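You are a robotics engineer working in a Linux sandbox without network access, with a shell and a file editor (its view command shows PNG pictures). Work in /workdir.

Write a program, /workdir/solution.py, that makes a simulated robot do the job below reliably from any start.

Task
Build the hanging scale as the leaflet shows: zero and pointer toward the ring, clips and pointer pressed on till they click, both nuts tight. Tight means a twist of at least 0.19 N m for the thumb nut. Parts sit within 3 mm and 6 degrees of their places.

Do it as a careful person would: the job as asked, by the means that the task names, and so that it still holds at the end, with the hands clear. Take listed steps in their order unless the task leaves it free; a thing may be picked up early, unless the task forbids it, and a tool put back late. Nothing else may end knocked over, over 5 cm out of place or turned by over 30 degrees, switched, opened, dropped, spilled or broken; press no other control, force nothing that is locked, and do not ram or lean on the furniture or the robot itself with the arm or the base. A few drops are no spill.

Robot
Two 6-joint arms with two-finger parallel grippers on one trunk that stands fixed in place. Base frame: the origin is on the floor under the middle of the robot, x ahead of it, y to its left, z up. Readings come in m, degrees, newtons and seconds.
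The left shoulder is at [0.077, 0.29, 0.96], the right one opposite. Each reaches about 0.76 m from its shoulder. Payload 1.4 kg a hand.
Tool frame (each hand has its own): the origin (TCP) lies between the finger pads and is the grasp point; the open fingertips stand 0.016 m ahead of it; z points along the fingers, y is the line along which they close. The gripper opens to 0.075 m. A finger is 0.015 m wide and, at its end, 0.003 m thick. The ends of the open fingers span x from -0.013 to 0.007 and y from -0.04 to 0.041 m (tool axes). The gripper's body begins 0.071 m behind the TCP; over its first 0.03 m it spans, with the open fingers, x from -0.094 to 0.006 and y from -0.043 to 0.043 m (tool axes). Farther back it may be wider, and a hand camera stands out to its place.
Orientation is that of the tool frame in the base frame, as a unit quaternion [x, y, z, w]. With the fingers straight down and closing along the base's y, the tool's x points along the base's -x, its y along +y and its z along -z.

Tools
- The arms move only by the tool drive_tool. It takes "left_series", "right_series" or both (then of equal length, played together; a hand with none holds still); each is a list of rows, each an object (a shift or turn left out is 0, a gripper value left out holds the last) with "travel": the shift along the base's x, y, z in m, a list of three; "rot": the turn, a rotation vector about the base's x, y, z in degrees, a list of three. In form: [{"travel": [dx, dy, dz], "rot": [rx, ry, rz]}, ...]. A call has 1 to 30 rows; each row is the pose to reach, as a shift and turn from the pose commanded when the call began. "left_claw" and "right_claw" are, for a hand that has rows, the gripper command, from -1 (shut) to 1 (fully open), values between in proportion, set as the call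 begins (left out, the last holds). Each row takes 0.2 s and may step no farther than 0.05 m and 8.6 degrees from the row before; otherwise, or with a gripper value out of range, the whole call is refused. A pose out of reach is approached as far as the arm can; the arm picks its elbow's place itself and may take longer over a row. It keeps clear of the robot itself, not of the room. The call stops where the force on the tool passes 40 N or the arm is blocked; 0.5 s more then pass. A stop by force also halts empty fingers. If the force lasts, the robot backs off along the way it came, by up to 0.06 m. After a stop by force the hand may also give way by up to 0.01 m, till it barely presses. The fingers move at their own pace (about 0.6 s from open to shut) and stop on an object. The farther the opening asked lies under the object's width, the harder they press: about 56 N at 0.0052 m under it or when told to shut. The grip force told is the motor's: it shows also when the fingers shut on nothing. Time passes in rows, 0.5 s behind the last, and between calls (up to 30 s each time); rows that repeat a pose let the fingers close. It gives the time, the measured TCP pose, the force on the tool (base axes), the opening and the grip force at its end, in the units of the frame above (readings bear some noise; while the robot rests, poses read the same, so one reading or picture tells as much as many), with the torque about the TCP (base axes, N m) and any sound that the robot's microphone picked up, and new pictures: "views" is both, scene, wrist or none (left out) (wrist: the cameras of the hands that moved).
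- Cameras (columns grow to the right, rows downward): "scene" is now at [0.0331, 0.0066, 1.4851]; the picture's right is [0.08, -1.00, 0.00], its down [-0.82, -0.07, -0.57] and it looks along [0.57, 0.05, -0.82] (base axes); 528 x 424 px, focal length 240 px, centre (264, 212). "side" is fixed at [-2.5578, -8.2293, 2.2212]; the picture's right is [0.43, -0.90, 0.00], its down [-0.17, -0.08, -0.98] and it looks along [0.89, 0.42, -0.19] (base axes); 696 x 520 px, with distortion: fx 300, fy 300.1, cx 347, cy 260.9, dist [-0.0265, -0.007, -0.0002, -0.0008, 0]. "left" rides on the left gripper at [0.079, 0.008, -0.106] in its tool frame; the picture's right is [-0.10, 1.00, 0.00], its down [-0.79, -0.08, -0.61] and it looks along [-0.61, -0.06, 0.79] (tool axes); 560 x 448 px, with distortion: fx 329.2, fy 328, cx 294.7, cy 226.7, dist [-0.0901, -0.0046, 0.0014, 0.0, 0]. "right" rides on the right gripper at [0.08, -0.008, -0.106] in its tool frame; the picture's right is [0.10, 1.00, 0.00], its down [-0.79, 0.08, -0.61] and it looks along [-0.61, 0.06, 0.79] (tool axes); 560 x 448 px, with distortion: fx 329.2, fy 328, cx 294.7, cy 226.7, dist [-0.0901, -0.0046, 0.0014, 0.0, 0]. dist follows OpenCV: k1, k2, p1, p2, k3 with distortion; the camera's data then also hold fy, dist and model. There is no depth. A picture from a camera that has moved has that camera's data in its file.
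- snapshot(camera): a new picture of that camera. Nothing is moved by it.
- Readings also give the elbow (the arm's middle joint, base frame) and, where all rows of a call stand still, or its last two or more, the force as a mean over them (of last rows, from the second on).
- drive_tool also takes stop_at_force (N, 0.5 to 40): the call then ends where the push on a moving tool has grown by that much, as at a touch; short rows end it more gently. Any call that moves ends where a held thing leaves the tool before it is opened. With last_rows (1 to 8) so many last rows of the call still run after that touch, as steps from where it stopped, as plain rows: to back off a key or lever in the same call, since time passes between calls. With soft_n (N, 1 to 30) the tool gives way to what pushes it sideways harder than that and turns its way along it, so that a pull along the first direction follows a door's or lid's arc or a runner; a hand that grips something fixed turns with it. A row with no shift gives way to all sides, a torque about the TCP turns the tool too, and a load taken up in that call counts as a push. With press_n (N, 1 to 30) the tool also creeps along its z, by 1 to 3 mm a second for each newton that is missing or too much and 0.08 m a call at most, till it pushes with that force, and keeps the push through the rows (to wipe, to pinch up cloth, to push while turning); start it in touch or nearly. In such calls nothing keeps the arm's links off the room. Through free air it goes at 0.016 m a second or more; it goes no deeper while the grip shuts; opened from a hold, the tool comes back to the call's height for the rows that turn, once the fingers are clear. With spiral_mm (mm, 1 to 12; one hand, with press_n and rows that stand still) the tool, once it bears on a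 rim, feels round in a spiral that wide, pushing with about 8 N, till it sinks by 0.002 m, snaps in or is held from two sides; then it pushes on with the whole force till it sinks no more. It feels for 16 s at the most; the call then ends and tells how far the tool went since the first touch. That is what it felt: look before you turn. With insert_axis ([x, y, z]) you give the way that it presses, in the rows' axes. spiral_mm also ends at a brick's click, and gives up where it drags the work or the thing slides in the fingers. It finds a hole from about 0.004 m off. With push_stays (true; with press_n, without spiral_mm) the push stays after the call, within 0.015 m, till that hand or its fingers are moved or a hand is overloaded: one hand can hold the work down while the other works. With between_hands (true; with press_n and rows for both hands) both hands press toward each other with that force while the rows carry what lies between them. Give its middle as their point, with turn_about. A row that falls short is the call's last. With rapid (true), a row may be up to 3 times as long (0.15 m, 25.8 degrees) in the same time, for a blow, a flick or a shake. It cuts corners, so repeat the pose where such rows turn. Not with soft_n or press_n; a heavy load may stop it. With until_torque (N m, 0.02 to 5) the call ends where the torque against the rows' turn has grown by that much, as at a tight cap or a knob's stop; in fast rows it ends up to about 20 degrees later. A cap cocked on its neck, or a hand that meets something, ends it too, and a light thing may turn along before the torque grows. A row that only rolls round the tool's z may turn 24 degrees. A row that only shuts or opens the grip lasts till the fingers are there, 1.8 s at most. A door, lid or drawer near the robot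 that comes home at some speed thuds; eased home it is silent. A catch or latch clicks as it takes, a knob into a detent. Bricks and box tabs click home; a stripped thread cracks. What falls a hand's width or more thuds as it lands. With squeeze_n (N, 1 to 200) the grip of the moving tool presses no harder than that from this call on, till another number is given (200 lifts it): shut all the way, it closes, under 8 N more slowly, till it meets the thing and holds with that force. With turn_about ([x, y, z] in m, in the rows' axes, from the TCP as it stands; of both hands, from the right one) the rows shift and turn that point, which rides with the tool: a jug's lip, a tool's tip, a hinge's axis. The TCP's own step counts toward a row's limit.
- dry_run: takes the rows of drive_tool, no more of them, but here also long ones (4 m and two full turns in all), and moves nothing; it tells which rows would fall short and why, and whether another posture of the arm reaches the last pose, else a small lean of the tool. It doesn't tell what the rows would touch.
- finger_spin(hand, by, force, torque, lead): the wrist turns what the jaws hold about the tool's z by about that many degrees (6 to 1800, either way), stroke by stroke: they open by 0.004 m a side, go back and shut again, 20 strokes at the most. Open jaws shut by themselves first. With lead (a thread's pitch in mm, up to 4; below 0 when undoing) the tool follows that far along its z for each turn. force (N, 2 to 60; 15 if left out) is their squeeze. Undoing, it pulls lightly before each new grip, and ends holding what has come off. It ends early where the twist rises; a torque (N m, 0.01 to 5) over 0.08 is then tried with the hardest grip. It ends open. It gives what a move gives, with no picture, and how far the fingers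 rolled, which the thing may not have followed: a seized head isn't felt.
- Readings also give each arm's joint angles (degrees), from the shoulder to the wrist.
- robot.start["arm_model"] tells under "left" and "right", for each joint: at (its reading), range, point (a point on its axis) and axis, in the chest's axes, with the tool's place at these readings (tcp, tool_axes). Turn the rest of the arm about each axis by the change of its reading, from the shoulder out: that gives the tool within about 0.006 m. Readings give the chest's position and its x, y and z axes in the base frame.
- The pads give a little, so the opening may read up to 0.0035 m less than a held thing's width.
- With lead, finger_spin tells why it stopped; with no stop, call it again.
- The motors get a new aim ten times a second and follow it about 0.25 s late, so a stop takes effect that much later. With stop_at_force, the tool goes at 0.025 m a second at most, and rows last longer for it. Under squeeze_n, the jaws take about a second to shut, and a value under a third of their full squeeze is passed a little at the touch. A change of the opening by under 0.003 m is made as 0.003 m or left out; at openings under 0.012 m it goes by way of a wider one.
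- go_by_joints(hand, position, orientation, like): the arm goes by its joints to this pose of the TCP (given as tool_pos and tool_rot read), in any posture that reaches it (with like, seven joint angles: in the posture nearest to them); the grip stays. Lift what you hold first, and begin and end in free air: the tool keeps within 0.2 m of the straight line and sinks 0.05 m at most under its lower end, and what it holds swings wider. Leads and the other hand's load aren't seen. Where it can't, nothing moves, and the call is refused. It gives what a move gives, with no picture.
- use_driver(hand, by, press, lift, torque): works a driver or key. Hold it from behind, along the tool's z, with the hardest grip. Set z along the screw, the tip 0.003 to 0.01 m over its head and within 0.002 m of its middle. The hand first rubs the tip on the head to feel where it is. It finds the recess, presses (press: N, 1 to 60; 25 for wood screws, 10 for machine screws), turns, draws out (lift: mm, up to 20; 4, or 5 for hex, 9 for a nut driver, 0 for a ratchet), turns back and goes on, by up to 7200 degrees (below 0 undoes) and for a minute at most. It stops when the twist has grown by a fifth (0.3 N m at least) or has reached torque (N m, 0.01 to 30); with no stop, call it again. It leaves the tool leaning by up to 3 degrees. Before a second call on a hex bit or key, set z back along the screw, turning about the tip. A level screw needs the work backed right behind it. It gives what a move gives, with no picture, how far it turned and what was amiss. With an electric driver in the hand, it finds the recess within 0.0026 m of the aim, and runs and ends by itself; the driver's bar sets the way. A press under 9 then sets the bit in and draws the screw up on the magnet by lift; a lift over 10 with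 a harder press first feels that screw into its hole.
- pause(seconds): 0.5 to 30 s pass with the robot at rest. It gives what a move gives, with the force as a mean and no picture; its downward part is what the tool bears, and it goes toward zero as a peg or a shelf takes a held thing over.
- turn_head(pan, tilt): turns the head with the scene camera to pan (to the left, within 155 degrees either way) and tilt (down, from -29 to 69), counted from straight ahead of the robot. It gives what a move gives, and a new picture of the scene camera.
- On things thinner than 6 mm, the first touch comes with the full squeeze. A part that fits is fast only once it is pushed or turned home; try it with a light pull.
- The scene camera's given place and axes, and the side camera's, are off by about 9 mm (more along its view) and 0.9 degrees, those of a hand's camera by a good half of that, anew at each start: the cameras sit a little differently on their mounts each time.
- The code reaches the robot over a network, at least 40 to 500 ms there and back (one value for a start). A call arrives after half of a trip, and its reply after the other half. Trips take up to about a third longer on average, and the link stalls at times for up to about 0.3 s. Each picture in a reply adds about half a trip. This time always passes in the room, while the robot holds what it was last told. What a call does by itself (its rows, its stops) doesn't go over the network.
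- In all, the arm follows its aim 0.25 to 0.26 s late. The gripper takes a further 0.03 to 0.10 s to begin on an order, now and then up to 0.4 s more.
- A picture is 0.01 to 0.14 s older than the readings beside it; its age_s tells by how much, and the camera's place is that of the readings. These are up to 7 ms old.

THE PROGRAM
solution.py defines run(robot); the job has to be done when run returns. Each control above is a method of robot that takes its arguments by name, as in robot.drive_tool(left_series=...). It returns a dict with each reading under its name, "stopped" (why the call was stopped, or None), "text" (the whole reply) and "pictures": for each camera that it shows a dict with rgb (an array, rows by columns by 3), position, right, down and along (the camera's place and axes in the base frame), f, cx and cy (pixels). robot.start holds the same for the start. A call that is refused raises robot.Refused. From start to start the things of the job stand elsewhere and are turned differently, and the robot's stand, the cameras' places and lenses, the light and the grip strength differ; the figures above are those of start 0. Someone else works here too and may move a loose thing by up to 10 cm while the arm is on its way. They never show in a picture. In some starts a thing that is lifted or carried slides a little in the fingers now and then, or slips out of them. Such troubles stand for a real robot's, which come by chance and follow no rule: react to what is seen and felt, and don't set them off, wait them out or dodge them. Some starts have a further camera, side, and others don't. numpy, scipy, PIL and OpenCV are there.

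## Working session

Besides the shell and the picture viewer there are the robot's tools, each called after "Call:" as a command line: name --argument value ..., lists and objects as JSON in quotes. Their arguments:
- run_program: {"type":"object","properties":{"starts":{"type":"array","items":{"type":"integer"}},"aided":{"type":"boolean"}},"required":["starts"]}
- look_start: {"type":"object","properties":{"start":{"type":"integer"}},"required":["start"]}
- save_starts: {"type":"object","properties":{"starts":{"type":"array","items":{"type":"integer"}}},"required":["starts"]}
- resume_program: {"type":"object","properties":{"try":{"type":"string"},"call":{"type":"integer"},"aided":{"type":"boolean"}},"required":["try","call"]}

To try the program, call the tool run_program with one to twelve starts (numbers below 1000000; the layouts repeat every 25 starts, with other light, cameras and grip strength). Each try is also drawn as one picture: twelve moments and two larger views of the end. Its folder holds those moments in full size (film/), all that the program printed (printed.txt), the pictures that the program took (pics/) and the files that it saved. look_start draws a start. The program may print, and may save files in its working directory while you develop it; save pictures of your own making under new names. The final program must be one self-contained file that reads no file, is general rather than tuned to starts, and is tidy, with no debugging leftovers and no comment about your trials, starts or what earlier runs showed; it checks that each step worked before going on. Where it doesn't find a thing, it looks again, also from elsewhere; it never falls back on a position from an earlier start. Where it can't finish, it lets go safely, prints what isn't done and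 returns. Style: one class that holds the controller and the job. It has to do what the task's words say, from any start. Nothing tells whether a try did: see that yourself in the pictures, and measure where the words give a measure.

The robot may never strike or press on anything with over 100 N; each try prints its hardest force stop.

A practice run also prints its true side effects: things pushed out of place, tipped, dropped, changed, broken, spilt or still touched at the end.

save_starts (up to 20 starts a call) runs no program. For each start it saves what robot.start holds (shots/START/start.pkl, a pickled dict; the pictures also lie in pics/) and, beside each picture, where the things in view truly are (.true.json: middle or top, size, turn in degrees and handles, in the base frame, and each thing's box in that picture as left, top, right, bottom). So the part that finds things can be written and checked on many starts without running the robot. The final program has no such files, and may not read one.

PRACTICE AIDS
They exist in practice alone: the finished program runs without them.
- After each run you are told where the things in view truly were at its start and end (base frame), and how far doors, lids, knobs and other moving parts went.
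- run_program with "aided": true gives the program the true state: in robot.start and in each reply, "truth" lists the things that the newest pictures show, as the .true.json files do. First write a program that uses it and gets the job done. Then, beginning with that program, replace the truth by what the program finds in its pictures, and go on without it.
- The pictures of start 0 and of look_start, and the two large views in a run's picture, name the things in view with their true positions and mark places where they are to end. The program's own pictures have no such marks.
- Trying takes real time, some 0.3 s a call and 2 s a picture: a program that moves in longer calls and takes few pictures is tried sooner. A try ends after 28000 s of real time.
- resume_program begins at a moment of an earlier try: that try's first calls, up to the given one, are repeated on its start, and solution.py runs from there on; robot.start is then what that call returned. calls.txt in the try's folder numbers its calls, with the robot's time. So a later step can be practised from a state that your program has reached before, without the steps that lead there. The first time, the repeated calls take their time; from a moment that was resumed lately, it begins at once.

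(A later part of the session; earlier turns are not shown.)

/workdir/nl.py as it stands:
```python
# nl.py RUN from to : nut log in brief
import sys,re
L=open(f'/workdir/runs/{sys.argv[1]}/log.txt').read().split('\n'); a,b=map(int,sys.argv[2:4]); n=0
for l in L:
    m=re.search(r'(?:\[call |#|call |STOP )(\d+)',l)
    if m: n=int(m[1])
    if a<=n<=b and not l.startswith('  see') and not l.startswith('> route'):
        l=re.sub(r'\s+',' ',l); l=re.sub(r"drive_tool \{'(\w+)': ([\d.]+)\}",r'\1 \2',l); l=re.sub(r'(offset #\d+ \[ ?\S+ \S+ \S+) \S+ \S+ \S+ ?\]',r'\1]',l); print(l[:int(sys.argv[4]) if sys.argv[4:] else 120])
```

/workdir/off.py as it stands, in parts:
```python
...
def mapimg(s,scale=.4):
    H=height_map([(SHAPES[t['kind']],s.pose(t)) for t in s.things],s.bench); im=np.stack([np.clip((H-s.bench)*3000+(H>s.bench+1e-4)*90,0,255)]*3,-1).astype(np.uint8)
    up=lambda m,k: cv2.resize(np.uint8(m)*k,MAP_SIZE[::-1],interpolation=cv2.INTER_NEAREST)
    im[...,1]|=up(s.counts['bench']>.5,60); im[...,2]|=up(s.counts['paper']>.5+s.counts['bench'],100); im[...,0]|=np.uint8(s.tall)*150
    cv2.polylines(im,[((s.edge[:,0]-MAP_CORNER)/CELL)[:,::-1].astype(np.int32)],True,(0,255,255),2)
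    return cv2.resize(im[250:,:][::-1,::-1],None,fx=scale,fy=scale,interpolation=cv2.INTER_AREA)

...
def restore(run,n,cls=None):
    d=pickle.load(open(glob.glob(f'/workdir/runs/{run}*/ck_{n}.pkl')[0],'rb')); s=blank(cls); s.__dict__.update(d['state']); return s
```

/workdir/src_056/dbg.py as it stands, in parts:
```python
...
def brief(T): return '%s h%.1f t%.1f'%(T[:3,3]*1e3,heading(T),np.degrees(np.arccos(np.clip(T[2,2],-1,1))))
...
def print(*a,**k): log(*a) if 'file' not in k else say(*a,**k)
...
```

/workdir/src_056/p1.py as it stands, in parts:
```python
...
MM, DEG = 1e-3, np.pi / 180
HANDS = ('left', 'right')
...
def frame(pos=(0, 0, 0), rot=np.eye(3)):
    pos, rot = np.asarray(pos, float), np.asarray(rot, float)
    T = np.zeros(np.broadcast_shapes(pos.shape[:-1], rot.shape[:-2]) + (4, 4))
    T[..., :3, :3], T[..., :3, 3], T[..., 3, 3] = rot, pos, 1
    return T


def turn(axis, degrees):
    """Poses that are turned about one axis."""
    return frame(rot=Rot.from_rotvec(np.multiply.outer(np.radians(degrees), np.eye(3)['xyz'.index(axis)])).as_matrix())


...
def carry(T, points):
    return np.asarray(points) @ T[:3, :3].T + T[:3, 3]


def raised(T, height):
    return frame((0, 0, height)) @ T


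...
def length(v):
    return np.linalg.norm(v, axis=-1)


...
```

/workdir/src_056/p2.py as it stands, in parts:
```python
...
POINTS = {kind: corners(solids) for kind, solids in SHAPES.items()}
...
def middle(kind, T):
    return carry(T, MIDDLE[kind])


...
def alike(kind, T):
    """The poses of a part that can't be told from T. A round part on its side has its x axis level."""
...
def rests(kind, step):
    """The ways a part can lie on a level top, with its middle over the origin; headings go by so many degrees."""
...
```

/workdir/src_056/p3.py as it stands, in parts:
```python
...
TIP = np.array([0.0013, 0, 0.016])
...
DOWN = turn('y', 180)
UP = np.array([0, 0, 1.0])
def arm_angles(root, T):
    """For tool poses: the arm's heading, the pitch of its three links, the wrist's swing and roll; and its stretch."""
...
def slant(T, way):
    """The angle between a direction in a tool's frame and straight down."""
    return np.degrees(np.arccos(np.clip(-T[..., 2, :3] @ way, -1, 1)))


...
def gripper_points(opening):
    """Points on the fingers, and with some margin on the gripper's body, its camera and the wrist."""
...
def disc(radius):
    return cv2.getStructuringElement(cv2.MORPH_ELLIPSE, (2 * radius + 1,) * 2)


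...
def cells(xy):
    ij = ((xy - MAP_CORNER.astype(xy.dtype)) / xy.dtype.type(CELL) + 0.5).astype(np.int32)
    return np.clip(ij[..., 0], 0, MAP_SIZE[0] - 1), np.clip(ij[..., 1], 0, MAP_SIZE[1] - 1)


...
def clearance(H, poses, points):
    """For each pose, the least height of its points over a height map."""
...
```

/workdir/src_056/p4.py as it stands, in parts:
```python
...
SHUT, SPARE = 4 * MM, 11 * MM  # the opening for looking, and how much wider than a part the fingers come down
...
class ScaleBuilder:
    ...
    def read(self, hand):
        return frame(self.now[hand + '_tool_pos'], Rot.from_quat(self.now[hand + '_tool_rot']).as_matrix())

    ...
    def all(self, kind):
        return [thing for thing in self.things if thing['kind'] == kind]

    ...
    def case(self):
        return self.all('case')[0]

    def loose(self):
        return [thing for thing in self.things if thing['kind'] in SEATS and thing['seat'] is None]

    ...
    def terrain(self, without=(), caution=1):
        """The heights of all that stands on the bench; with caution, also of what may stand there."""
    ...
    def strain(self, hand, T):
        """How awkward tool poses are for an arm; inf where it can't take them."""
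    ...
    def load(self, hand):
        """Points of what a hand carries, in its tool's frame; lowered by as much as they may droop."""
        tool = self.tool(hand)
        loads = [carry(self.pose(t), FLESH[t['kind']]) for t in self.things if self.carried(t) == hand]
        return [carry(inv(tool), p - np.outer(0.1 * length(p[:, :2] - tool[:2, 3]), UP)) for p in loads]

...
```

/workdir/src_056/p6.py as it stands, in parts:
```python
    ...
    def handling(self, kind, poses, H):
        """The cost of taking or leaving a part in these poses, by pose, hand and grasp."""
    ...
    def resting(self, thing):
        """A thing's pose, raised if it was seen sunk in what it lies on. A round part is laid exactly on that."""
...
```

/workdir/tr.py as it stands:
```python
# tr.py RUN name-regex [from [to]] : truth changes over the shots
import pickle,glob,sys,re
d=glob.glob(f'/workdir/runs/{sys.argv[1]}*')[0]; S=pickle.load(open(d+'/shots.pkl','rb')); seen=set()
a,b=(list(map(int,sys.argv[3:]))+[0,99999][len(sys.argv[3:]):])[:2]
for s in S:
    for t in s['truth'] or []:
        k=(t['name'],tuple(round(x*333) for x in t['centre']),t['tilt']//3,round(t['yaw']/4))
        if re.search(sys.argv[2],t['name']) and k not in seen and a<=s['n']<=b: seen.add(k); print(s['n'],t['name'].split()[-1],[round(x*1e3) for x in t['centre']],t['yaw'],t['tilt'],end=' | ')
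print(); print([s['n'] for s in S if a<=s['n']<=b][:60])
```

```bash
cd /workdir && python nl.py 056_start129 426 460 150 | head -30; cat ov.py | head -30; ls runs/056_start129/pics | head -3;  ls runs/056_start129/pics | wc -l
```

```text
RELEASE clip #426 est [0. 0. 0.] true [ 0. 0.4 0. -0. 0. ]
< fit_part None
CHECKPOINT insert ('clip', 0) 426 t=685
> draw_back [call 426]
> fit_part clip 1 [call 426]
<route inf left 0 tilt 180 from [740.9 69.6 740.1] h0.0 t0.0 to None cpu 0.0
<route inf left 0 tilt 180 from [740.9 69.6 740.1] h0.0 t0.0 to None cpu 0.0
<route inf left 0 tilt 180 from [740.9 69.6 740.1] h0.0 t0.0 to None cpu 0.0
> draw_near clip [call 426]
 bear 433 [-1.7 3.6 -7. ] moved [-1.8 0. -6.5 0.2 0.7 -0.2] F [ 0.9 -0.4 -1.9] heard: snap
> seek clip [call 435]
add clip [740.2 68.5 745.9] h0.0 t0.3 #458
<route inf left 0 tilt 180 from [740.2 68.5 740.1] h0.0 t0.0 to None cpu 0.0
<route inf left 0 tilt 180 from [740.2 68.5 740.1] h0.0 t0.0 to None cpu 0.0
> draw_near clip [call 458]
 bear 466 [-1.7 3.6 -7. ] moved [-5.8 0.6 -7.9 0.4 1.6 -0.5] F [ 1.2 -0.4 -3.2] heard: snap
# ov.py RUN cols size n[:kind[:half]] ...  -> v/a.png : pictures of a run with the fitted (yellow) and other (magenta..) outlines
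import sys
exec(open('/workdir/off.py').read())
def shot(run,n):
    d=glob.glob(f'/workdir/runs/{run}*')[0]; S=pickle.load(open(d+'/shots.pkl','rb')); m=min(S,key=lambda x:abs(x['n']-n)); n=m['n']
    fs=sorted(glob.glob(d+'/pics/*.png')); fs=[f for f in fs if not os.path.basename(f).startswith('000')]
    fs.sort(key=lambda f:int(os.path.basename(f).split('_')[0])); cand=[f for f in fs if int(os.path.basename(f).split('_')[0])==n]
    fs=[f for f in fs]; f=fs[len(fs)-len(S)+[x['n'] for x in S].index(n)] if len(fs)>=len(S) else fs[[x['n'] for x in S].index(n)]
    j=json.load(open(f[:-4]+'.json')); j['rgb']=cv2.imread(f)[...,::-1]; v=make_view(j); v.update(m); v['fingers']=finger_solids(m['hand'],m['opening']); return v
if __name__=='__main__':
    run,cols,size=sys.argv[1],int(sys.argv[2]),int(sys.argv[3]); ims=[]
    for a in sys.argv[4:]:
        a=a.split(':'); v=shot(run,int(a[0])); s=blank(); s.mount={v['hand']:v['mount']}
        best={}
        for k,T,sh in v['fits']:
            if sh>=best.get(k,(0,0))[1]-1e-9: best[k]=(T,sh)
        items=[(k,T) for k,(T,sh) in best.items()]
        if len(a)>1 and a[1]: items=[i for i in items if i[0]==a[1]]+[i for i in items if i[0]!=a[1]] if a[1]!='-' else []
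        if 'case' in best and items:
            C=[T for k,T,h,se in v['poses'] if k=='case'][0]; items+=[(k,best['case'][0]@inv(C)@T) for k,T,h,se in v['poses'] if se]
        if len(a)>2: im=draw(s,v,items,size=size,centre=(float(a[3]),float(a[4])) if len(a)>3 else project(v,carry(inv(v['mount']),TIP)),half=int(a[2]),gamma=1.6)
        else: im=draw(s,v,items,size=size,centre=(280,224),half=280,gamma=1.6)
        cv2.putText(im,a[0],(4,14),0,.5,(0,255,255)); ims.append(im)
    sheet(ims,cols)
000_left.json
000_left.png
000_right.json
524
```

```bash
cd /workdir && cat > t18.py <<'E'
exec(open('off.py').read())
s=restore('056_start129',426)
print(s.root, brief(s.all('cradle')[0]['T']), brief(s.all('board')[0]['T']), brief(s.case['T']))
th=[t for t in s.loose() if t['kind']=='clip'][0]; kind='clip'
H=s.terrain([th]); poses=alike(kind,s.resting(th)); G=s.grasps[kind]
tools=poses[:,None]@G['tool']
for hand in HANDS:
    st=np.maximum(s.strain(hand,tools),s.strain(hand,raised(tools,.02)))
    ok=np.isfinite(st)&(tools[...,2,2]<-0.1)
    q,stretch=arm_angles(s.root[hand],tools)
    for i,g in zip(*np.nonzero(ok)):
        T=tools[i,g]; c=clearance(cv2.dilate(H,disc(1)),T[None],gripper_points(.0152+SPARE))[0]
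        p=carry(T,gripper_points(.0152+SPARE)); k=(p[:,2]-H[cells(p[:,:2])]).argmin()
        print(hand,'tilt %.0f'%slant(T,UP),'camup %.2f'%T[2,0],'stretch %.3f'%stretch[i,g],'strain %.1f'%st[i,g],'clear %.1f'%(c*1e3),gripper_points(.0152+SPARE)[k]*1e3,p[k]*1e3)
cv2.imwrite('v/a.png',mapimg(s,.7))
E
python t18.py | head -60
```

```text
{'left': array([0.1, 0.3, 1. ]), 'right': array([ 0.1, -0.3,  1. ])} [577.6   1.9 740.1] h-89.8 t0.0 [442.2 289.9 740.1] h-89.8 t0.0 [ 426.5 -297.8  739. ] h-45.0 t0.7
left tilt 68 camup -0.92 stretch 0.500 strain 1.5 clear -41.6 [ 106.6  -23.  -118.8] [610.6 167.2 698.5]
left tilt 75 camup -0.97 stretch 0.490 strain 1.0 clear -62.2 [ 106.6  -23.  -118.8] [615.9 161.9 677.9]
left tilt 83 camup -0.99 stretch 0.487 strain 0.9 clear -81.7 [ 106.6  -23.  -118.8] [623.1 154.7 658.4]
left tilt 68 camup -0.92 stretch 0.498 strain 1.5 clear -39.9 [ 106.6  -23.  -118.8] [609.6 168.2 700.2]
left tilt 75 camup -0.97 stretch 0.489 strain 0.9 clear -60.7 [ 106.6  -23.  -118.8] [614.9 162.9 679.4]
left tilt 83 camup -0.99 stretch 0.486 strain 0.8 clear -80.4 [ 106.6  -23.  -118.8] [622.1 155.8 659.7]
left tilt 68 camup -0.92 stretch 0.499 strain 1.5 clear -42.1 [ 106.6  -23.  -118.8] [609.6 168.2 698. ]
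left tilt 75 camup -0.97 stretch 0.489 strain 1.0 clear -62.9 [ 106.6  -23.  -118.8] [614.9 162.9 677.2]
left tilt 83 camup -0.99 stretch 0.486 strain 0.8 clear -82.6 [ 106.6  -23.  -118.8] [622.1 155.8 657.5]
left tilt 60 camup -0.87 stretch 0.500 strain 1.5 clear -38.1 [ 100.7  -23.  -111.2] [593.9 127.8 721.2]
left tilt 68 camup -0.92 stretch 0.484 strain 0.7 clear -59.6 [ 106.6  -23.  -118.8] [589.8 130.2 698.5]
left tilt 75 camup -0.97 stretch 0.474 strain 0.3 clear -80.2 [ 106.6  -23.  -118.8] [596.3 126.4 677.9]
left tilt 83 camup -0.99 stretch 0.470 strain 0.3 clear -99.7 [ 106.6  -23.  -118.8] [605.1 121.3 658.4]
left tilt 60 camup -0.87 stretch 0.498 strain 1.5 clear -36.3 [ 100.7  -23.  -111.2] [592.8 128.4 723.1]
left tilt 68 camup -0.92 stretch 0.482 strain 0.6 clear -57.9 [ 106.6  -23.  -118.8] [588.6 130.9 700.2]
left tilt 75 camup -0.97 stretch 0.472 strain 0.3 clear -78.7 [ 106.6  -23.  -118.8] [595.  127.2 679.4]
left tilt 83 camup -0.99 stretch 0.468 strain 0.2 clear -98.4 [ 106.6  -23.  -118.8] [603.8 122.1 659.7]
left tilt 60 camup -0.87 stretch 0.498 strain 1.5 clear -38.5 [ 100.7  -23.  -111.2] [592.8 128.4 720.9]
left tilt 68 camup -0.92 stretch 0.482 strain 0.7 clear -60.1 [ 106.6  -23.  -118.8] [588.6 130.9 698. ]
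left tilt 75 camup -0.97 stretch 0.472 strain 0.3 clear -80.9 [ 106.6  -23.  -118.8] [595.  127.2 677.2]
left tilt 83 camup -0.99 stretch 0.469 strain 0.2 clear -100.6 [ 106.6  -23.  -118.8] [603.8 122.1 657.5]
left tilt 60 camup -0.87 stretch 0.497 strain 1.4 clear -79.6 [  94.8  -11.5 -103.5] [596.1  96.4 722.5]
left tilt 68 camup -0.92 stretch 0.481 strain 0.6 clear -101.0 [ 100.7    0.  -111.2] [594.2 108.8 701. ]
left tilt 75 camup -0.97 stretch 0.471 strain 0.3 clear -124.2 [ 100.7    0.  -111.2] [601.1 107.  681.6]
left tilt 83 camup -0.99 stretch 0.467 strain 0.2 clear -143.7 [  95.5    0.  -127.4] [595.5 108.5 670.5]
left tilt 60 camup -0.87 stretch 0.495 strain 1.3 clear -77.7 [  94.8  -11.5 -103.5] [594.8  96.7 724.3]
left tilt 68 camup -0.92 stretch 0.479 strain 0.5 clear -99.4 [ 100.7    0.  -111.2] [592.9 109.2 702.7]
left tilt 75 camup -0.97 stretch 0.469 strain 0.2 clear -119.0 [ 100.7  -11.5 -111.2] [596.7  96.3 683.1]
left tilt 83 camup -0.99 stretch 0.465 strain 0.1 clear -142.4 [ 106.6    0.  -118.8] [600.8 107.  659.7]
left tilt 60 camup -0.87 stretch 0.496 strain 1.3 clear -79.9 [  94.8  -11.5 -103.5] [594.8  96.7 722.1]
left tilt 68 camup -0.92 stretch 0.479 strain 0.5 clear -101.6 [ 100.7    0.  -111.2] [592.9 109.2 700.5]
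left tilt 75 camup -0.97 stretch 0.469 strain 0.2 clear -121.2 [ 100.7  -11.5 -111.2] [596.7  96.3 680.9]
left tilt 83 camup -0.99 stretch 0.466 strain 0.2 clear -144.6 [ 106.6    0.  -118.8] [600.8 107.  657.5]
left tilt 60 camup -0.87 stretch 0.506 strain 2.0 clear -38.1 [ 106.6  -23.  -118.8] [574.9  46.5 719.9]
left tilt 68 camup -0.92 stretch 0.491 strain 1.0 clear -59.6 [ 106.6  -23.  -118.8] [579.7  46.5 698.5]
left tilt 75 camup -0.97 stretch 0.481 strain 0.6 clear -80.2 [ 106.6  -23.  -118.8] [587.2  46.5 677.9]
left tilt 83 camup -0.99 stretch 0.478 strain 0.5 clear -99.7 [ 106.6  -23.  -118.8] [597.4  46.5 658.4]
left tilt 60 camup -0.87 stretch 0.505 strain 1.9 clear -36.3 [ 106.6  -23.  -118.8] [573.6  46.5 721.8]
left tilt 68 camup -0.92 stretch 0.489 strain 1.0 clear -57.9 [ 106.6  -23.  -118.8] [578.3  46.5 700.2]
left tilt 75 camup -0.97 stretch 0.480 strain 0.5 clear -78.7 [ 106.6  -23.  -118.8] [585.8  46.5 679.4]
left tilt 83 camup -0.99 stretch 0.476 strain 0.4 clear -98.4 [ 106.6  -23.  -118.8] [595.9  46.5 659.7]
left tilt 60 camup -0.87 stretch 0.505 strain 1.9 clear -38.5 [ 106.6  -23.  -118.8] [573.6  46.5 719.6]
left tilt 68 camup -0.92 stretch 0.490 strain 1.0 clear -60.1 [ 106.6  -23.  -118.8] [578.3  46.5 698. ]
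left tilt 75 camup -0.97 stretch 0.480 strain 0.6 clear -80.9 [ 106.6  -23.  -118.8] [585.8  46.5 677.2]
left tilt 83 camup -0.99 stretch 0.477 strain 0.5 clear -100.6 [ 106.6  -23.  -118.8] [595.9  46.5 657.5]
left tilt 75 camup -0.97 stretch 0.504 strain 1.9 clear -80.2 [ 106.6  -23.  -118.8] [598.4   7.5 677.9]
left tilt 83 camup -0.99 stretch 0.502 strain 1.7 clear -99.7 [ 106.6   23.  -118.8] [596.3  54.6 658.4]
left tilt 75 camup -0.97 stretch 0.503 strain 1.8 clear -78.7 [ 106.6  -23.  -118.8] [597.    7.2 679.4]
left tilt 83 camup -0.99 stretch 0.500 strain 1.6 clear -98.4 [ 106.6   23.  -118.8] [594.9  54.2 659.7]
left tilt 75 camup -0.97 stretch 0.504 strain 1.8 clear -80.9 [ 106.6  -23.  -118.8] [597.    7.2 677.2]
left tilt 83 camup -0.99 stretch 0.501 strain 1.6 clear -100.6 [ 106.6   23.  -118.8] [594.9  54.2 657.5]
right tilt 83 camup -0.99 stretch 0.510 strain 2.3 clear -99.7 [ 106.6  -23.  -118.8] [628.1 -22.1 658.4]
right tilt 83 camup -0.99 stretch 0.508 strain 2.1 clear -98.4 [ 106.6  -23.  -118.8] [626.8 -22.9 659.7]
right tilt 83 camup -0.99 stretch 0.509 strain 2.2 clear -100.6 [ 106.6  -23.  -118.8] [626.8 -22.9 657.5]
```

View /workdir/v/a.png

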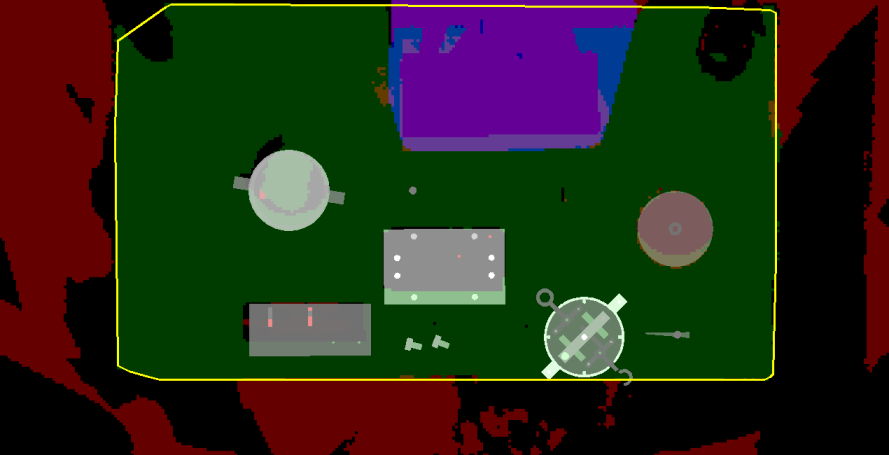

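```bash
cd /workdir && python - <<'E'
import pickle
S=pickle.load(open('runs/056_start129/shots.pkl','rb'))
print([(x['n'],x['hand'],x['tag']) for x in S if 426<=x['n']<=470])
E
grep -E "see #4(2[6-9]|3[0-9]|4|5|6)" runs/056_start129/log.txt | head -20 | cut -c1-120; python ov.py 056_start129 3 400 429 437 440 444 458 461; sed -n 426,436p runs/056_start129/calls.txt | cut -c1-220
```

```text
[(426, 'right', 'insert'), (429, 'left', 'draw_near'), (437, 'left', 'seek'), (440, 'right', 'seek'), (443, 'left', 'seek'), (446, 'right', 'seek'), (448, 'right', 'seek'), (451, 'right', 'seek'), (453, 'right', 'seek'), (456, 'left', 'seek'), (458, 'left', 'seek'), (460, 'left', 'draw_near'), (470, 'left', 'seek')]
  see #426 r case 0.66 1097 [ 0.2  0.2  1.7  0.  -0.   0.1]
  see #426 r clip 1.0 51 [ 0.1  0.4  1.7  0.  -0.   0.1]
  see #429 l clip 0.98 55 [ 1.4  2.  -0.   0.1  0.3 -0. ]
  see #460 l clip 1.0 54 [3.1 3.2 0.  0.1 0.2 0. ]
426 684.9 s snapshot
427 689.0 s drive_tool
428 695.1 s drive_tool
429 695.3 s snapshot
430 696.3 s drive_tool
431 697.2 s drive_tool
432 703.8 s drive_tool
433 708.3 s drive_tool
434 709.4 s drive_tool
435 710.2 s drive_tool
436 716.2 s drive_tool
```

View /workdir/v/a.png

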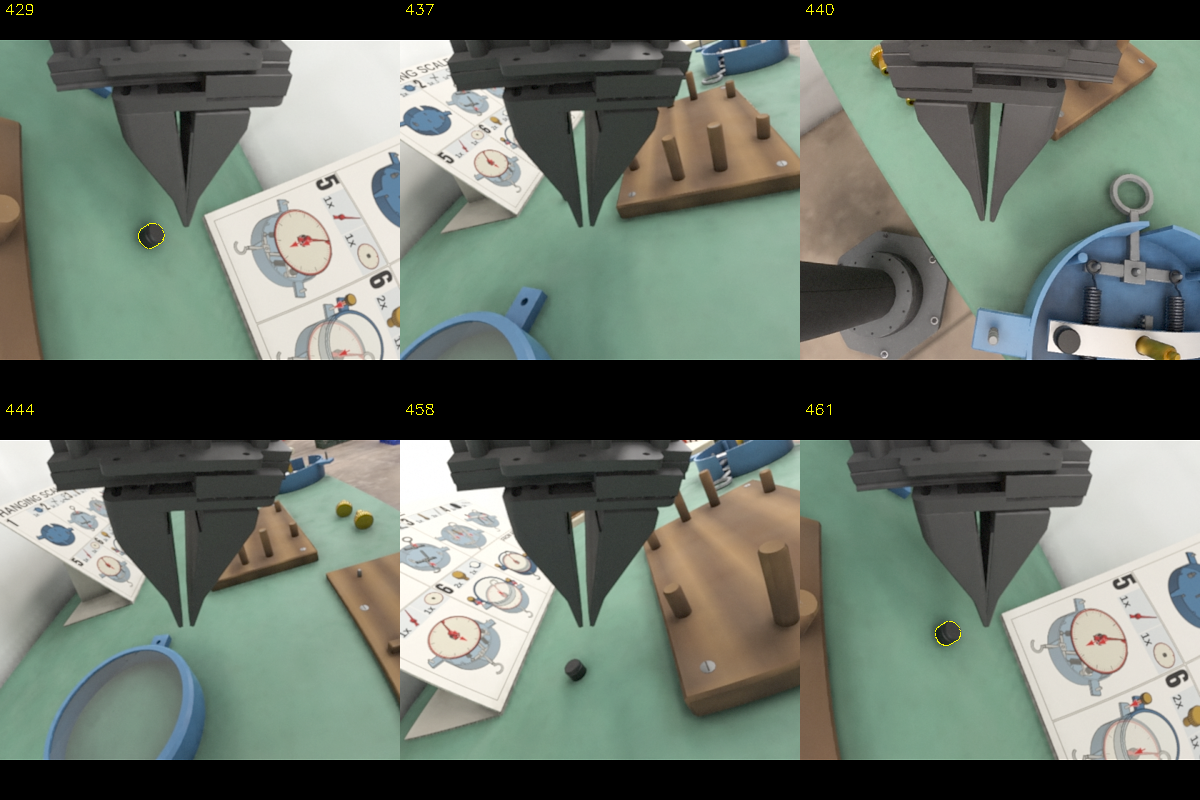

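```bash
cd /workdir && cat > t19.py <<'E'
exec(open('off.py').read())
s=restore('056_start129',426)
print([np.round(r*1e3) for r in s.root.values()])
th=[t for t in s.loose() if t['kind']=='clip'][0]; H=s.terrain([th])
ys=np.arange(200,-41,-15)
for kind,rs in (('clip',rests('clip',360)[:1]),('nut',rests('nut',90)[2:6])):
    print(kind,'   ',' '.join('%4d'%y for y in ys))
    for x in range(745,660,-10):
        row=[]
        for y in ys:
            row.append(''.join('#' if np.isfinite(s.handling(kind,alike(kind,frame((x*MM,y*MM,s.bench))@r),H).min()) else '.' for r in rs).rjust(4))
        print(x,'    ',' '.join(row))
print([brief(r) for r in rests('nut',90)[2:6]])
E
python t19.py; python tr.py 056_start130 nut 0 1300 | head -1 | tr '|' '\n' | grep  "\[[67]" | cut -c1-60 | head -20;  python tr.py 056_start142 nut 0 1300 | head -1 | tr '|' '\n' | grep  "\[[67]" | cut -c1-60 | head; grep -E "CHECKPOINT put" runs/056_start1{29,30,42}/log.txt
```

```text
[array([ 70., 302., 961.]), array([  80., -299.,  957.])]
clip      200  185  170  155  140  125  110   95   80   65   50   35   20    5  -10  -25  -40
745         #    #    #    #    #    #    .    .    .    .    .    .    .    .    .    .    .
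735         .    #    #    #    #    #    #    #    .    .    .    .    .    .    .    .    .
725         .    #    #    #    #    #    #    #    .    .    .    .    .    .    .    .    .
715         #    #    #    #    #    #    #    #    #    .    .    .    .    .    .    .    .
705         #    #    #    #    #    #    #    #    #    #    .    .    .    .    .    .    .
695         #    #    #    #    #    #    #    #    #    #    .    .    .    .    .    #    #
685         #    #    #    #    #    #    #    #    .    .    .    .    #    .    #    #    .
675         #    #    #    #    #    #    .    .    .    .    .    .    .    .    .    .    .
665         #    #    #    #    .    .    .    .    .    .    .    .    .    .    .    .    .
nut      200  185  170  155  140  125  110   95   80   65   50   35   20    5  -10  -25  -40
745      .#.. .#.# .#.# .... .... .... .... .... .... .... .... .... .... .... .... .... ....
735      .#.. .#.# .#.# ...# .... .... .... .... .... .... .... .... .... .... .... .... ....
725      .... .#.# .#.# ...# ...# .... .... .... .... .... .... .... .... .... .... .... ....
715      ...# .#.# .#.# .#.# .#.# .... .... .... .... .... .... .... .... .... .... .... ....
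705      ...# .#.# .#.# .#.# .#.# .... .... .... .... ...# .... .... .... .... .... .... ....
695      .#.# .#.# .#.# .#.# .#.# ...# .... .... .... .... ...# .... .... .... .... ...# ....
685      .#.# .#.# .#.# .#.# .#.# ...# ...# .... .... .#.. .... .... .... .... ...# .... .#..
675      .#.# .#.# .#.# .#.# .#.. .#.. .#.. .... .... .... .#.. .... .... .... .... .#.. ....
665      .#.# .#.# .#.# .#.. .#.. .#.. .#.. .#.. .... .... .... .... .... .... .#.. .... ....
['[ 0.  16.5 12.5] h0.0 t90.0', '[-16.5   0.   12.5] h90.0 t90.0', '[ -0.  -16.5  12.5] h180.0 t90.0', '[16.5 -0.  12.5] h-90.0 t90.0']
2 nut [750, 72, 753] -46.0 90 
 955 nut [752, 74, 753] 44.0 90 
 973 nut [773, 83, 751] 35.0 71 
 1018 nut [769, 85, 753] 29.0 90 
 1042 nut [773, 82, 751] 34.0 71 
 1146 nut [775, 80, 751] 35.0 71 
 1201 nut [778, 71, 751] 84.0 71 
2 nut [660, 325, 753] 78.0 90 
 959 nut [657, 330, 751] 116.0 73 
 976 nut [658, 330, 751] 114.0 71 
 999 nut [665, 325, 753] -13.0 90 
 1015 nut [657, 332, 751] 124.0 71 
 1035 nut [653, 333, 777] 128.0 72 
runs/056_start129/log.txt:CHECKPOINT put  135 t=314
runs/056_start130/log.txt:CHECKPOINT put  157 t=356
runs/056_start142/log.txt:CHECKPOINT put  135 t=298
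```

```bash
cd /workdir && sed -n '/def glance/,/def place_board/p;/def find(/,/def glance/p' src/p5.py; cat exp/spr.py; cat exp/rest.py; cat build.py
```

```text
    def glance(self, point, distance):
        """A view of a point on the bench by the nearer hand, from a new side; None if it is out of sight."""
        hand = min(HANDS, key=lambda hand: length(point - self.root[hand]))
        before = [view for view in self.views if length(view.get('target', 9) - point) < 0.05]
        view = self.look_at(hand, point, distance, before, 5)
        self.unseen &= length(CHART - point[:2]) > 0.04
        if view:
            self.views.append(dict(view, target=point))
            self.chart(self.views[-1])
            return self.views[-1]

    def blind_spot(self):
        """The middle of the largest patch of the bench in reach that hasn't been in sight, and how large it is (0 to 1)."""
        reach = np.min([length(CHART - self.root[hand][:2]) for hand in HANDS], 0) < 0.77
        blind = self.unseen & self.top & reach & ~self.tall[cells(CHART)]
        amount = cv2.GaussianBlur(np.float32(blind), (0, 0), 11) * cv2.erode(np.uint8(blind), disc(1))
        return np.r_[CHART.reshape(-1, 2)[amount.argmax()], self.bench], amount.max()

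    def find(self, kind, expected=np.zeros(3)):
    def find(self, kind, expected=np.zeros(3)):
        """Looks about till all parts of a kind are known: first where something like them showed, then where nothing has."""
        """Looks about till all parts of a kind are known: first where something like them showed, then where nothing has."""
        views, hints, tried, rounds = list(self.views), [], [], 0
        views, hints, tried, rounds = list(self.views), [], [], 0
        while len(self.all(kind)) < KIT[kind]:
        while len(self.all(kind)) < KIT[kind]:
            hints = [(score, p) for score, p in hints if not self.known(kind, p, 0.03)
            hints = [(score, p) for score, p in hints if not self.known(kind, p, 0.03)
                     and sum(length(p - q) < 0.03 for q in tried) < 1 + (score > 0.7) + rounds]
                     and sum(length(p - q) < 0.03 for q in tried) < 1 + (score > 0.7) + rounds]
            (score, hint), (point, amount) = max(hints, key=lambda h: h[0], default=(0, None)), self.blind_spot()
            (score, hint), (point, amount) = max(hints, key=lambda h: h[0], default=(0, None)), self.blind_spot()
            if score > 0.8 or not views and hints and (score > 0.55 or amount < 0.1):
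            if score > 0.8 or not views and hints and (score > 0.55 or amount < 0.1):
                views.append(self.glance(hint, close_range(kind)))
                views.append(self.glance(hint, close_range(kind)))
                tried.append(hint)
                tried.append(hint)
            elif not views and amount > 0.01:
            elif not views and amount > 0.01:
                views.append(self.glance(point, 0.27))
                views.append(self.glance(point, 0.27))
            elif not views and rounds < 2:
            elif not views and rounds < 2:
                rounds, self.unseen[:] = rounds + 1, True
                rounds, self.unseen[:] = rounds + 1, True
                if self.site is not None:
                if self.site is not None:
                    self.seek_case()
                    self.seek_case()
            elif not views:
            elif not views:
                raise RuntimeError(f'no {kind} found')
                raise RuntimeError(f'no {kind} found')
            view = views.pop() if views else None
            view = views.pop() if views else None
            hints += self.detect(kind, view, expected) if view else []
            hints += self.detect(kind, view, expected) if view else []


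    def find_case(self):
    def find_case(self):
        """Finds the case in its cradle roughly, with the head's camera or else with a hand's."""
        """Finds the case in its cradle roughly, with the head's camera or else with a hand's."""
        ground = np.full(MAP_SIZE, self.bench + CRADLE)
        ground = np.full(MAP_SIZE, self.bench + CRADLE)
        for pan, tilt, y in ((0, 50, None), (0, 42, None), (0, 0, 0.1), (0, 0, -0.1), (25, 48, None), (-25, 48, None), (0, 0, 0.3)):
        for pan, tilt, y in ((0, 50, None), (0, 42, None), (0, 0, 0.1), (0, 0, -0.1), (25, 48, None), (-25, 48, None), (0, 0, 0.3)):
            if y is None:
            if y is None:
                self.call('turn_head', pan=pan, tilt=tilt)
                self.call('turn_head', pan=pan, tilt=tilt)
                view = self.look(None)
                view = self.look(None)
                self.chart(view)
                self.chart(view)
            else:
            else:
                view = self.glance(np.array([0.58, y, self.bench]), 0.38)
                view = self.glance(np.array([0.58, y, self.bench]), 0.38)
            found = self.spot(view, 'case', ground) if view else []
            found = self.spot(view, 'case', ground) if view else []
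            if found and found[0][0] > 0.6:
            if found and found[0][0] > 0.6:
                self.add('case', found[0][1][0])
                self.add('case', found[0][1][0])
                self.add('cradle', None)['seat'] = frame(-CRADLE * UP)
                self.add('cradle', None)['seat'] = frame(-CRADLE * UP)
                return
                return
        raise RuntimeError('no case found')
        raise RuntimeError('no case found')


    def measure_arm(self, hand, count):
    def measure_arm(self, hand, count):
        """Looks at the case from several postures of an arm and calibrates by them."""
        """Looks at the case from several postures of an arm and calibrates by them."""
        views = []
        views = []
        for distance in (0.3, 0.22, 0.34, 0.25) * 3:
        for distance in (0.3, 0.22, 0.34, 0.25) * 3:
            view = self.look_at(hand, carry(self.case['T'], (0, 0, 0.03)), distance, views, 4)
            view = self.look_at(hand, carry(self.case['T'], (0, 0, 0.03)), distance, views, 4)
            if view is None:
            if view is None:
                continue
                continue
            views.append(view)
            views.append(view)
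            found = self.see(view, self.case, (8, 8, 2, 2), 25)
            found = self.see(view, self.case, (8, 8, 2, 2), 25)
            for spin in (0, 7, -7, 0) if sum(s['hand'] == hand for s in self.sightings) < 2 else ():
            for spin in (0, 7, -7, 0) if sum(s['hand'] == hand for s in self.sightings) < 2 else ():
                again = self.see(view, self.case, (25, 25, 6, 8), 60, found['T'] @ turn('z', spin))
                again = self.see(view, self.case, (25, 25, 6, 8), 60, found['T'] @ turn('z', spin))
                found = max(found, again, key=lambda found: found['share'])
                found = max(found, again, key=lambda found: found['share'])
            if found['share'] > 0.55 and found['count'] > 200:
            if found['share'] > 0.55 and found['count'] > 200:
                self.note_case(view, found)
                self.note_case(view, found)
                self.calibrate()
                self.calibrate()
                count -= 1
                count -= 1
            if count == 0:
            if count == 0:
                break
                break
        return views
        return views


    def face_case(self, views):
    def face_case(self, views):
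        """Tells the ring's side of the case from the hook's by its two pins, which stand at unlike distances."""
        """Tells the ring's side of the case from the hook's by its two pins, which stand at unlike distances."""
        votes = np.zeros(2)
        votes = np.zeros(2)
        for view in views:
        for view in views:
            seen = self.see(view, self.case, (3, 3, 1, 1), 6)['seen']
            seen = self.see(view, self.case, (3, 3, 1, 1), 6)['seen']
            for k, T in enumerate(seen @ turn('z', [0, 180])):
            for k, T in enumerate(seen @ turn('z', [0, 180])):
                rest = [(SHAPES['case'][:4] + SHAPES['case'][6:], T)] + self.scenery(view, [self.case])
                rest = [(SHAPES['case'][:4] + SHAPES['case'][6:], T)] + self.scenery(view, [self.case])
                votes[k] += fit(view, SHAPES['case'][4:6], T, doubt(T, 0.3, 0.3, 0.1, 0.1), rest, (2,), spacing=1.0)['count']
                votes[k] += fit(view, SHAPES['case'][4:6], T, doubt(T, 0.3, 0.3, 0.1, 0.1), rest, (2,), spacing=1.0)['count']
        if votes[1] > votes[0]:
        if votes[1] > votes[0]:
            self.marks[-1]['place'][2] += np.pi
            self.marks[-1]['place'][2] += np.pi
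            for sighting in self.sightings:
            for sighting in self.sightings:
                sighting['seen'] = sighting['seen'] @ turn('z', 180)
                sighting['seen'] = sighting['seen'] @ turn('z', 180)
            self.calibrate()
            self.calibrate()
        return votes
        return votes


    def place_board(self):
    def place_board(self):
        """Lays the board flat on the bench, with its outer pin under the pinion if that stands there: its ends seldom both show."""
        board, foot = self.all('board')[0], self.all('pinion')[0]['T'][:3, 3]
        poses = frame((*board['T'][:2, 3], self.bench)) @ turn('z', heading(board['T']) + np.array([0, 180]))
        board['T'] = min(poses, key=lambda T: length(carry(T, PEG) - foot))
        miss = carry(inv(board['T']), foot) - PEG
        if abs(miss[0]) < 0.06 and abs(miss[1]) < 0.015:
            board['T'] = board['T'] @ frame(miss * (1, 0, 0))

    def note_bare(self):
        """Notes where nothing but the job's things is on the bench."""
        ours = cv2.dilate(np.uint8(self.terrain()[cells(CHART)] > self.bench + MM), disc(4))
        self.bare = cv2.morphologyEx(ours | (self.counts['bench'] > 0.5) | ~self.top, cv2.MORPH_CLOSE, disc(2)) > 0

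    def survey(self):
        """Measures the cameras and the arms, and finds every part."""
        for hand in HANDS:
            for lift in (0, 0.03, -0.03, 0.06):
                self.park(hand, lift)
                if self.find_fingers(self.look(hand)):
                    break
            else:
                raise RuntimeError(f'the {hand} fingers were not made out')
        self.find_case()
        self.mark_case(CRADLE)
        for hand in HANDS:
            self.views += self.measure_arm(hand, 7)
        if min(sum(s['hand'] == hand for s in self.sightings) for hand in HANDS) < 3:
            raise RuntimeError('the case was not made out')
        self.face_case(self.views)
        self.home = self.case['T']
        self.all('cradle')[0].update(T=raised(self.home, -CRADLE), seat=None)
        for view in self.views:
            self.chart(view)
        while self.blind_spot()[1] > 0.45:
            self.glance(self.blind_spot()[0], 0.36)
        for kind in KIT:
            self.find(kind)
            if kind == 'pinion':
                self.place_board()
        self.views = []
        self.note_bare()
def experiment(s):
    t=[t for t in s.loose() if t['kind']=='spring'][0]; t['T']=frame((.669,.251,.741)); s.seek(t); s.verbose=True
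    s.persist(s.do_step,'spring',1)
def experiment(s):
    if s.site is None: s.persist(s.move_case,ORDER)
    for k,i in ORDER[:STOP]:
        t=s.fitted(k,i)
        if not t or k=='nut' and t['seat'][2,3]>.059: s.persist(s.do_step,k,i)
    if STOP==13: final(s)
STOP=13
import sys,glob,os
# build.py [experiment file [run_folder:call]] -> solution.py
os.chdir('/workdir')
parts=sorted(glob.glob('src/p*.py'))+(['src/dbg.py',sys.argv[1]] if sys.argv[1:] else ['src/end.py'])
text=''.join(open(f).read() for f in parts)
if sys.argv[1:]:
    ck=None
    if sys.argv[2:]:
        ck=[]
        for a in sys.argv[2:]:
            run,n=a.split(':'); c=glob.glob(f'/workdir/runs/{run}*/ck_{n}.pkl'); assert len(c)==1,c; ck+=c
    text+='\nRESUME=%r\n'%ck
compile(text,'solution.py','exec'); open('solution.py','w').write(text)
```

```bash
cd /workdir && cat > t20.py <<'E'
exec(open('off.py').read())
s=restore('056_start129',426)
th=[t for t in s.loose() if t['kind']=='clip'][0]; H=cv2.dilate(s.terrain([th]),disc(1))
P=np.array([turn('z', way) @ turn('y', -pitch) @ DOWN @ turn('z', roll) for way in range(-45, 46, 15)
                  for pitch in (0, 15, 30, 40, 44, 47, 50, 53, 56, 60) for roll in range(-90, 91, 10)])
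def best(kind,T):
    p=carry(T,POINTS[kind]); c=middle(kind,T); out=99
    w=2*length(p-c).max()+.008; pts=gripper_points(w); tips=pts[pts[:,2]>.011]
    for hand in HANDS:
        way=np.degrees(np.arctan2(*(c-s.root[hand])[1::-1])); tools=turn('z',way)@P
        tools[:,:3,3]=c-tools[:,:3,:3]@(TIP-2*MM*UP)
        low=(tips@np.swapaxes(tools[:,:3,:3],1,2))[...,2].min(1)+tools[:,2,3]
        tools[:,2,3]+=np.maximum(s.bench+MM-low,0)
        ok=np.isfinite(np.maximum(s.strain(hand,tools),s.strain(hand,raised(tools,.02)))); tools=tools[ok]
        tools=tools[clearance(H,tools,pts)>0] if len(tools) else tools
        if len(tools): out=min(out,np.degrees(np.arcsin(np.abs(tools[:,2,1]))).min())
    return out
ys=np.arange(140,-41,-15)
for kind,r in (('clip',rests('clip',360)[0]),('nut',rests('nut',90)[2])):
    print(kind,'   ',' '.join('%3d'%y for y in ys))
    for x in range(775,660,-10):
        print(x,'    ',' '.join('%3d'%best(kind,frame((x*MM,y*MM,s.bench))@r) for y in ys))
E
python t20.py | sed 's/ 99/  ./g'
```

```text
clip     140 125 110  95  80  65  50  35  20   5 -10 -25 -40
775       32  39  41  41  41  54  58   .   .   .   .  58  48
765       24  24  24  39  41  41  48  54   .  58  54  41  41
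755        0   0  23  24  24  32  41  41  48  54  48  39  32
745        0   0   0  15  23  24  24  39  41  41  32  37  24
735        0   0   0   0   0  15  30  24  32  39  37  23  15
725        0   0   0   0   0  22  15  23  30  37  29  22  15
715        0   0   0   0   0   7  15  22  29  29  23  21  14
705        0   0   0   0   0   0  14  14  15  28  14  14  13
695        0   0   0   0   0   0   6  14  14  14  14   6   0
685        0   0   0   0   6  12   0   0   6  13   0   0  12
675        0   6   6  12  20  18  26  14  13   .  12  14  21
665        9   9  37   .   .   .   .   .   .   .   .   .   .
nut     140 125 110  95  80  65  50  35  20   5 -10 -25 -40
775       32  33  33  33  41  48  58  59   .   .  60  54  48
765       24  24  24  32  33  33  41  54   .  58  48  41  33
755        0   0  23  24  24  32  33  48  48  48  33  39  32
745        0   0   0  15  23  24  32  39  41  41  32  24  30
735        0   0   0   0   0  15  30  24  32  39  30  23  15
725        0   0   0   0   0  22  15  23  30  30  29  22  15
715        0   0   0   0   0   7  21  22  24  29  22  21  14
705        0   0   0   0   0   0   0   7  15  22  14   7   0
695        0   0   0   0   0   0   0   0   7   0   0   0   0
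685        0   0   0   0   6   6   0   0   0   0   0   0   0
675        0   0   0   0   6   0   0  14   7   0   7   0   0
665        0   0  20  21   .  20  21  21   .   .   .   .  20
```

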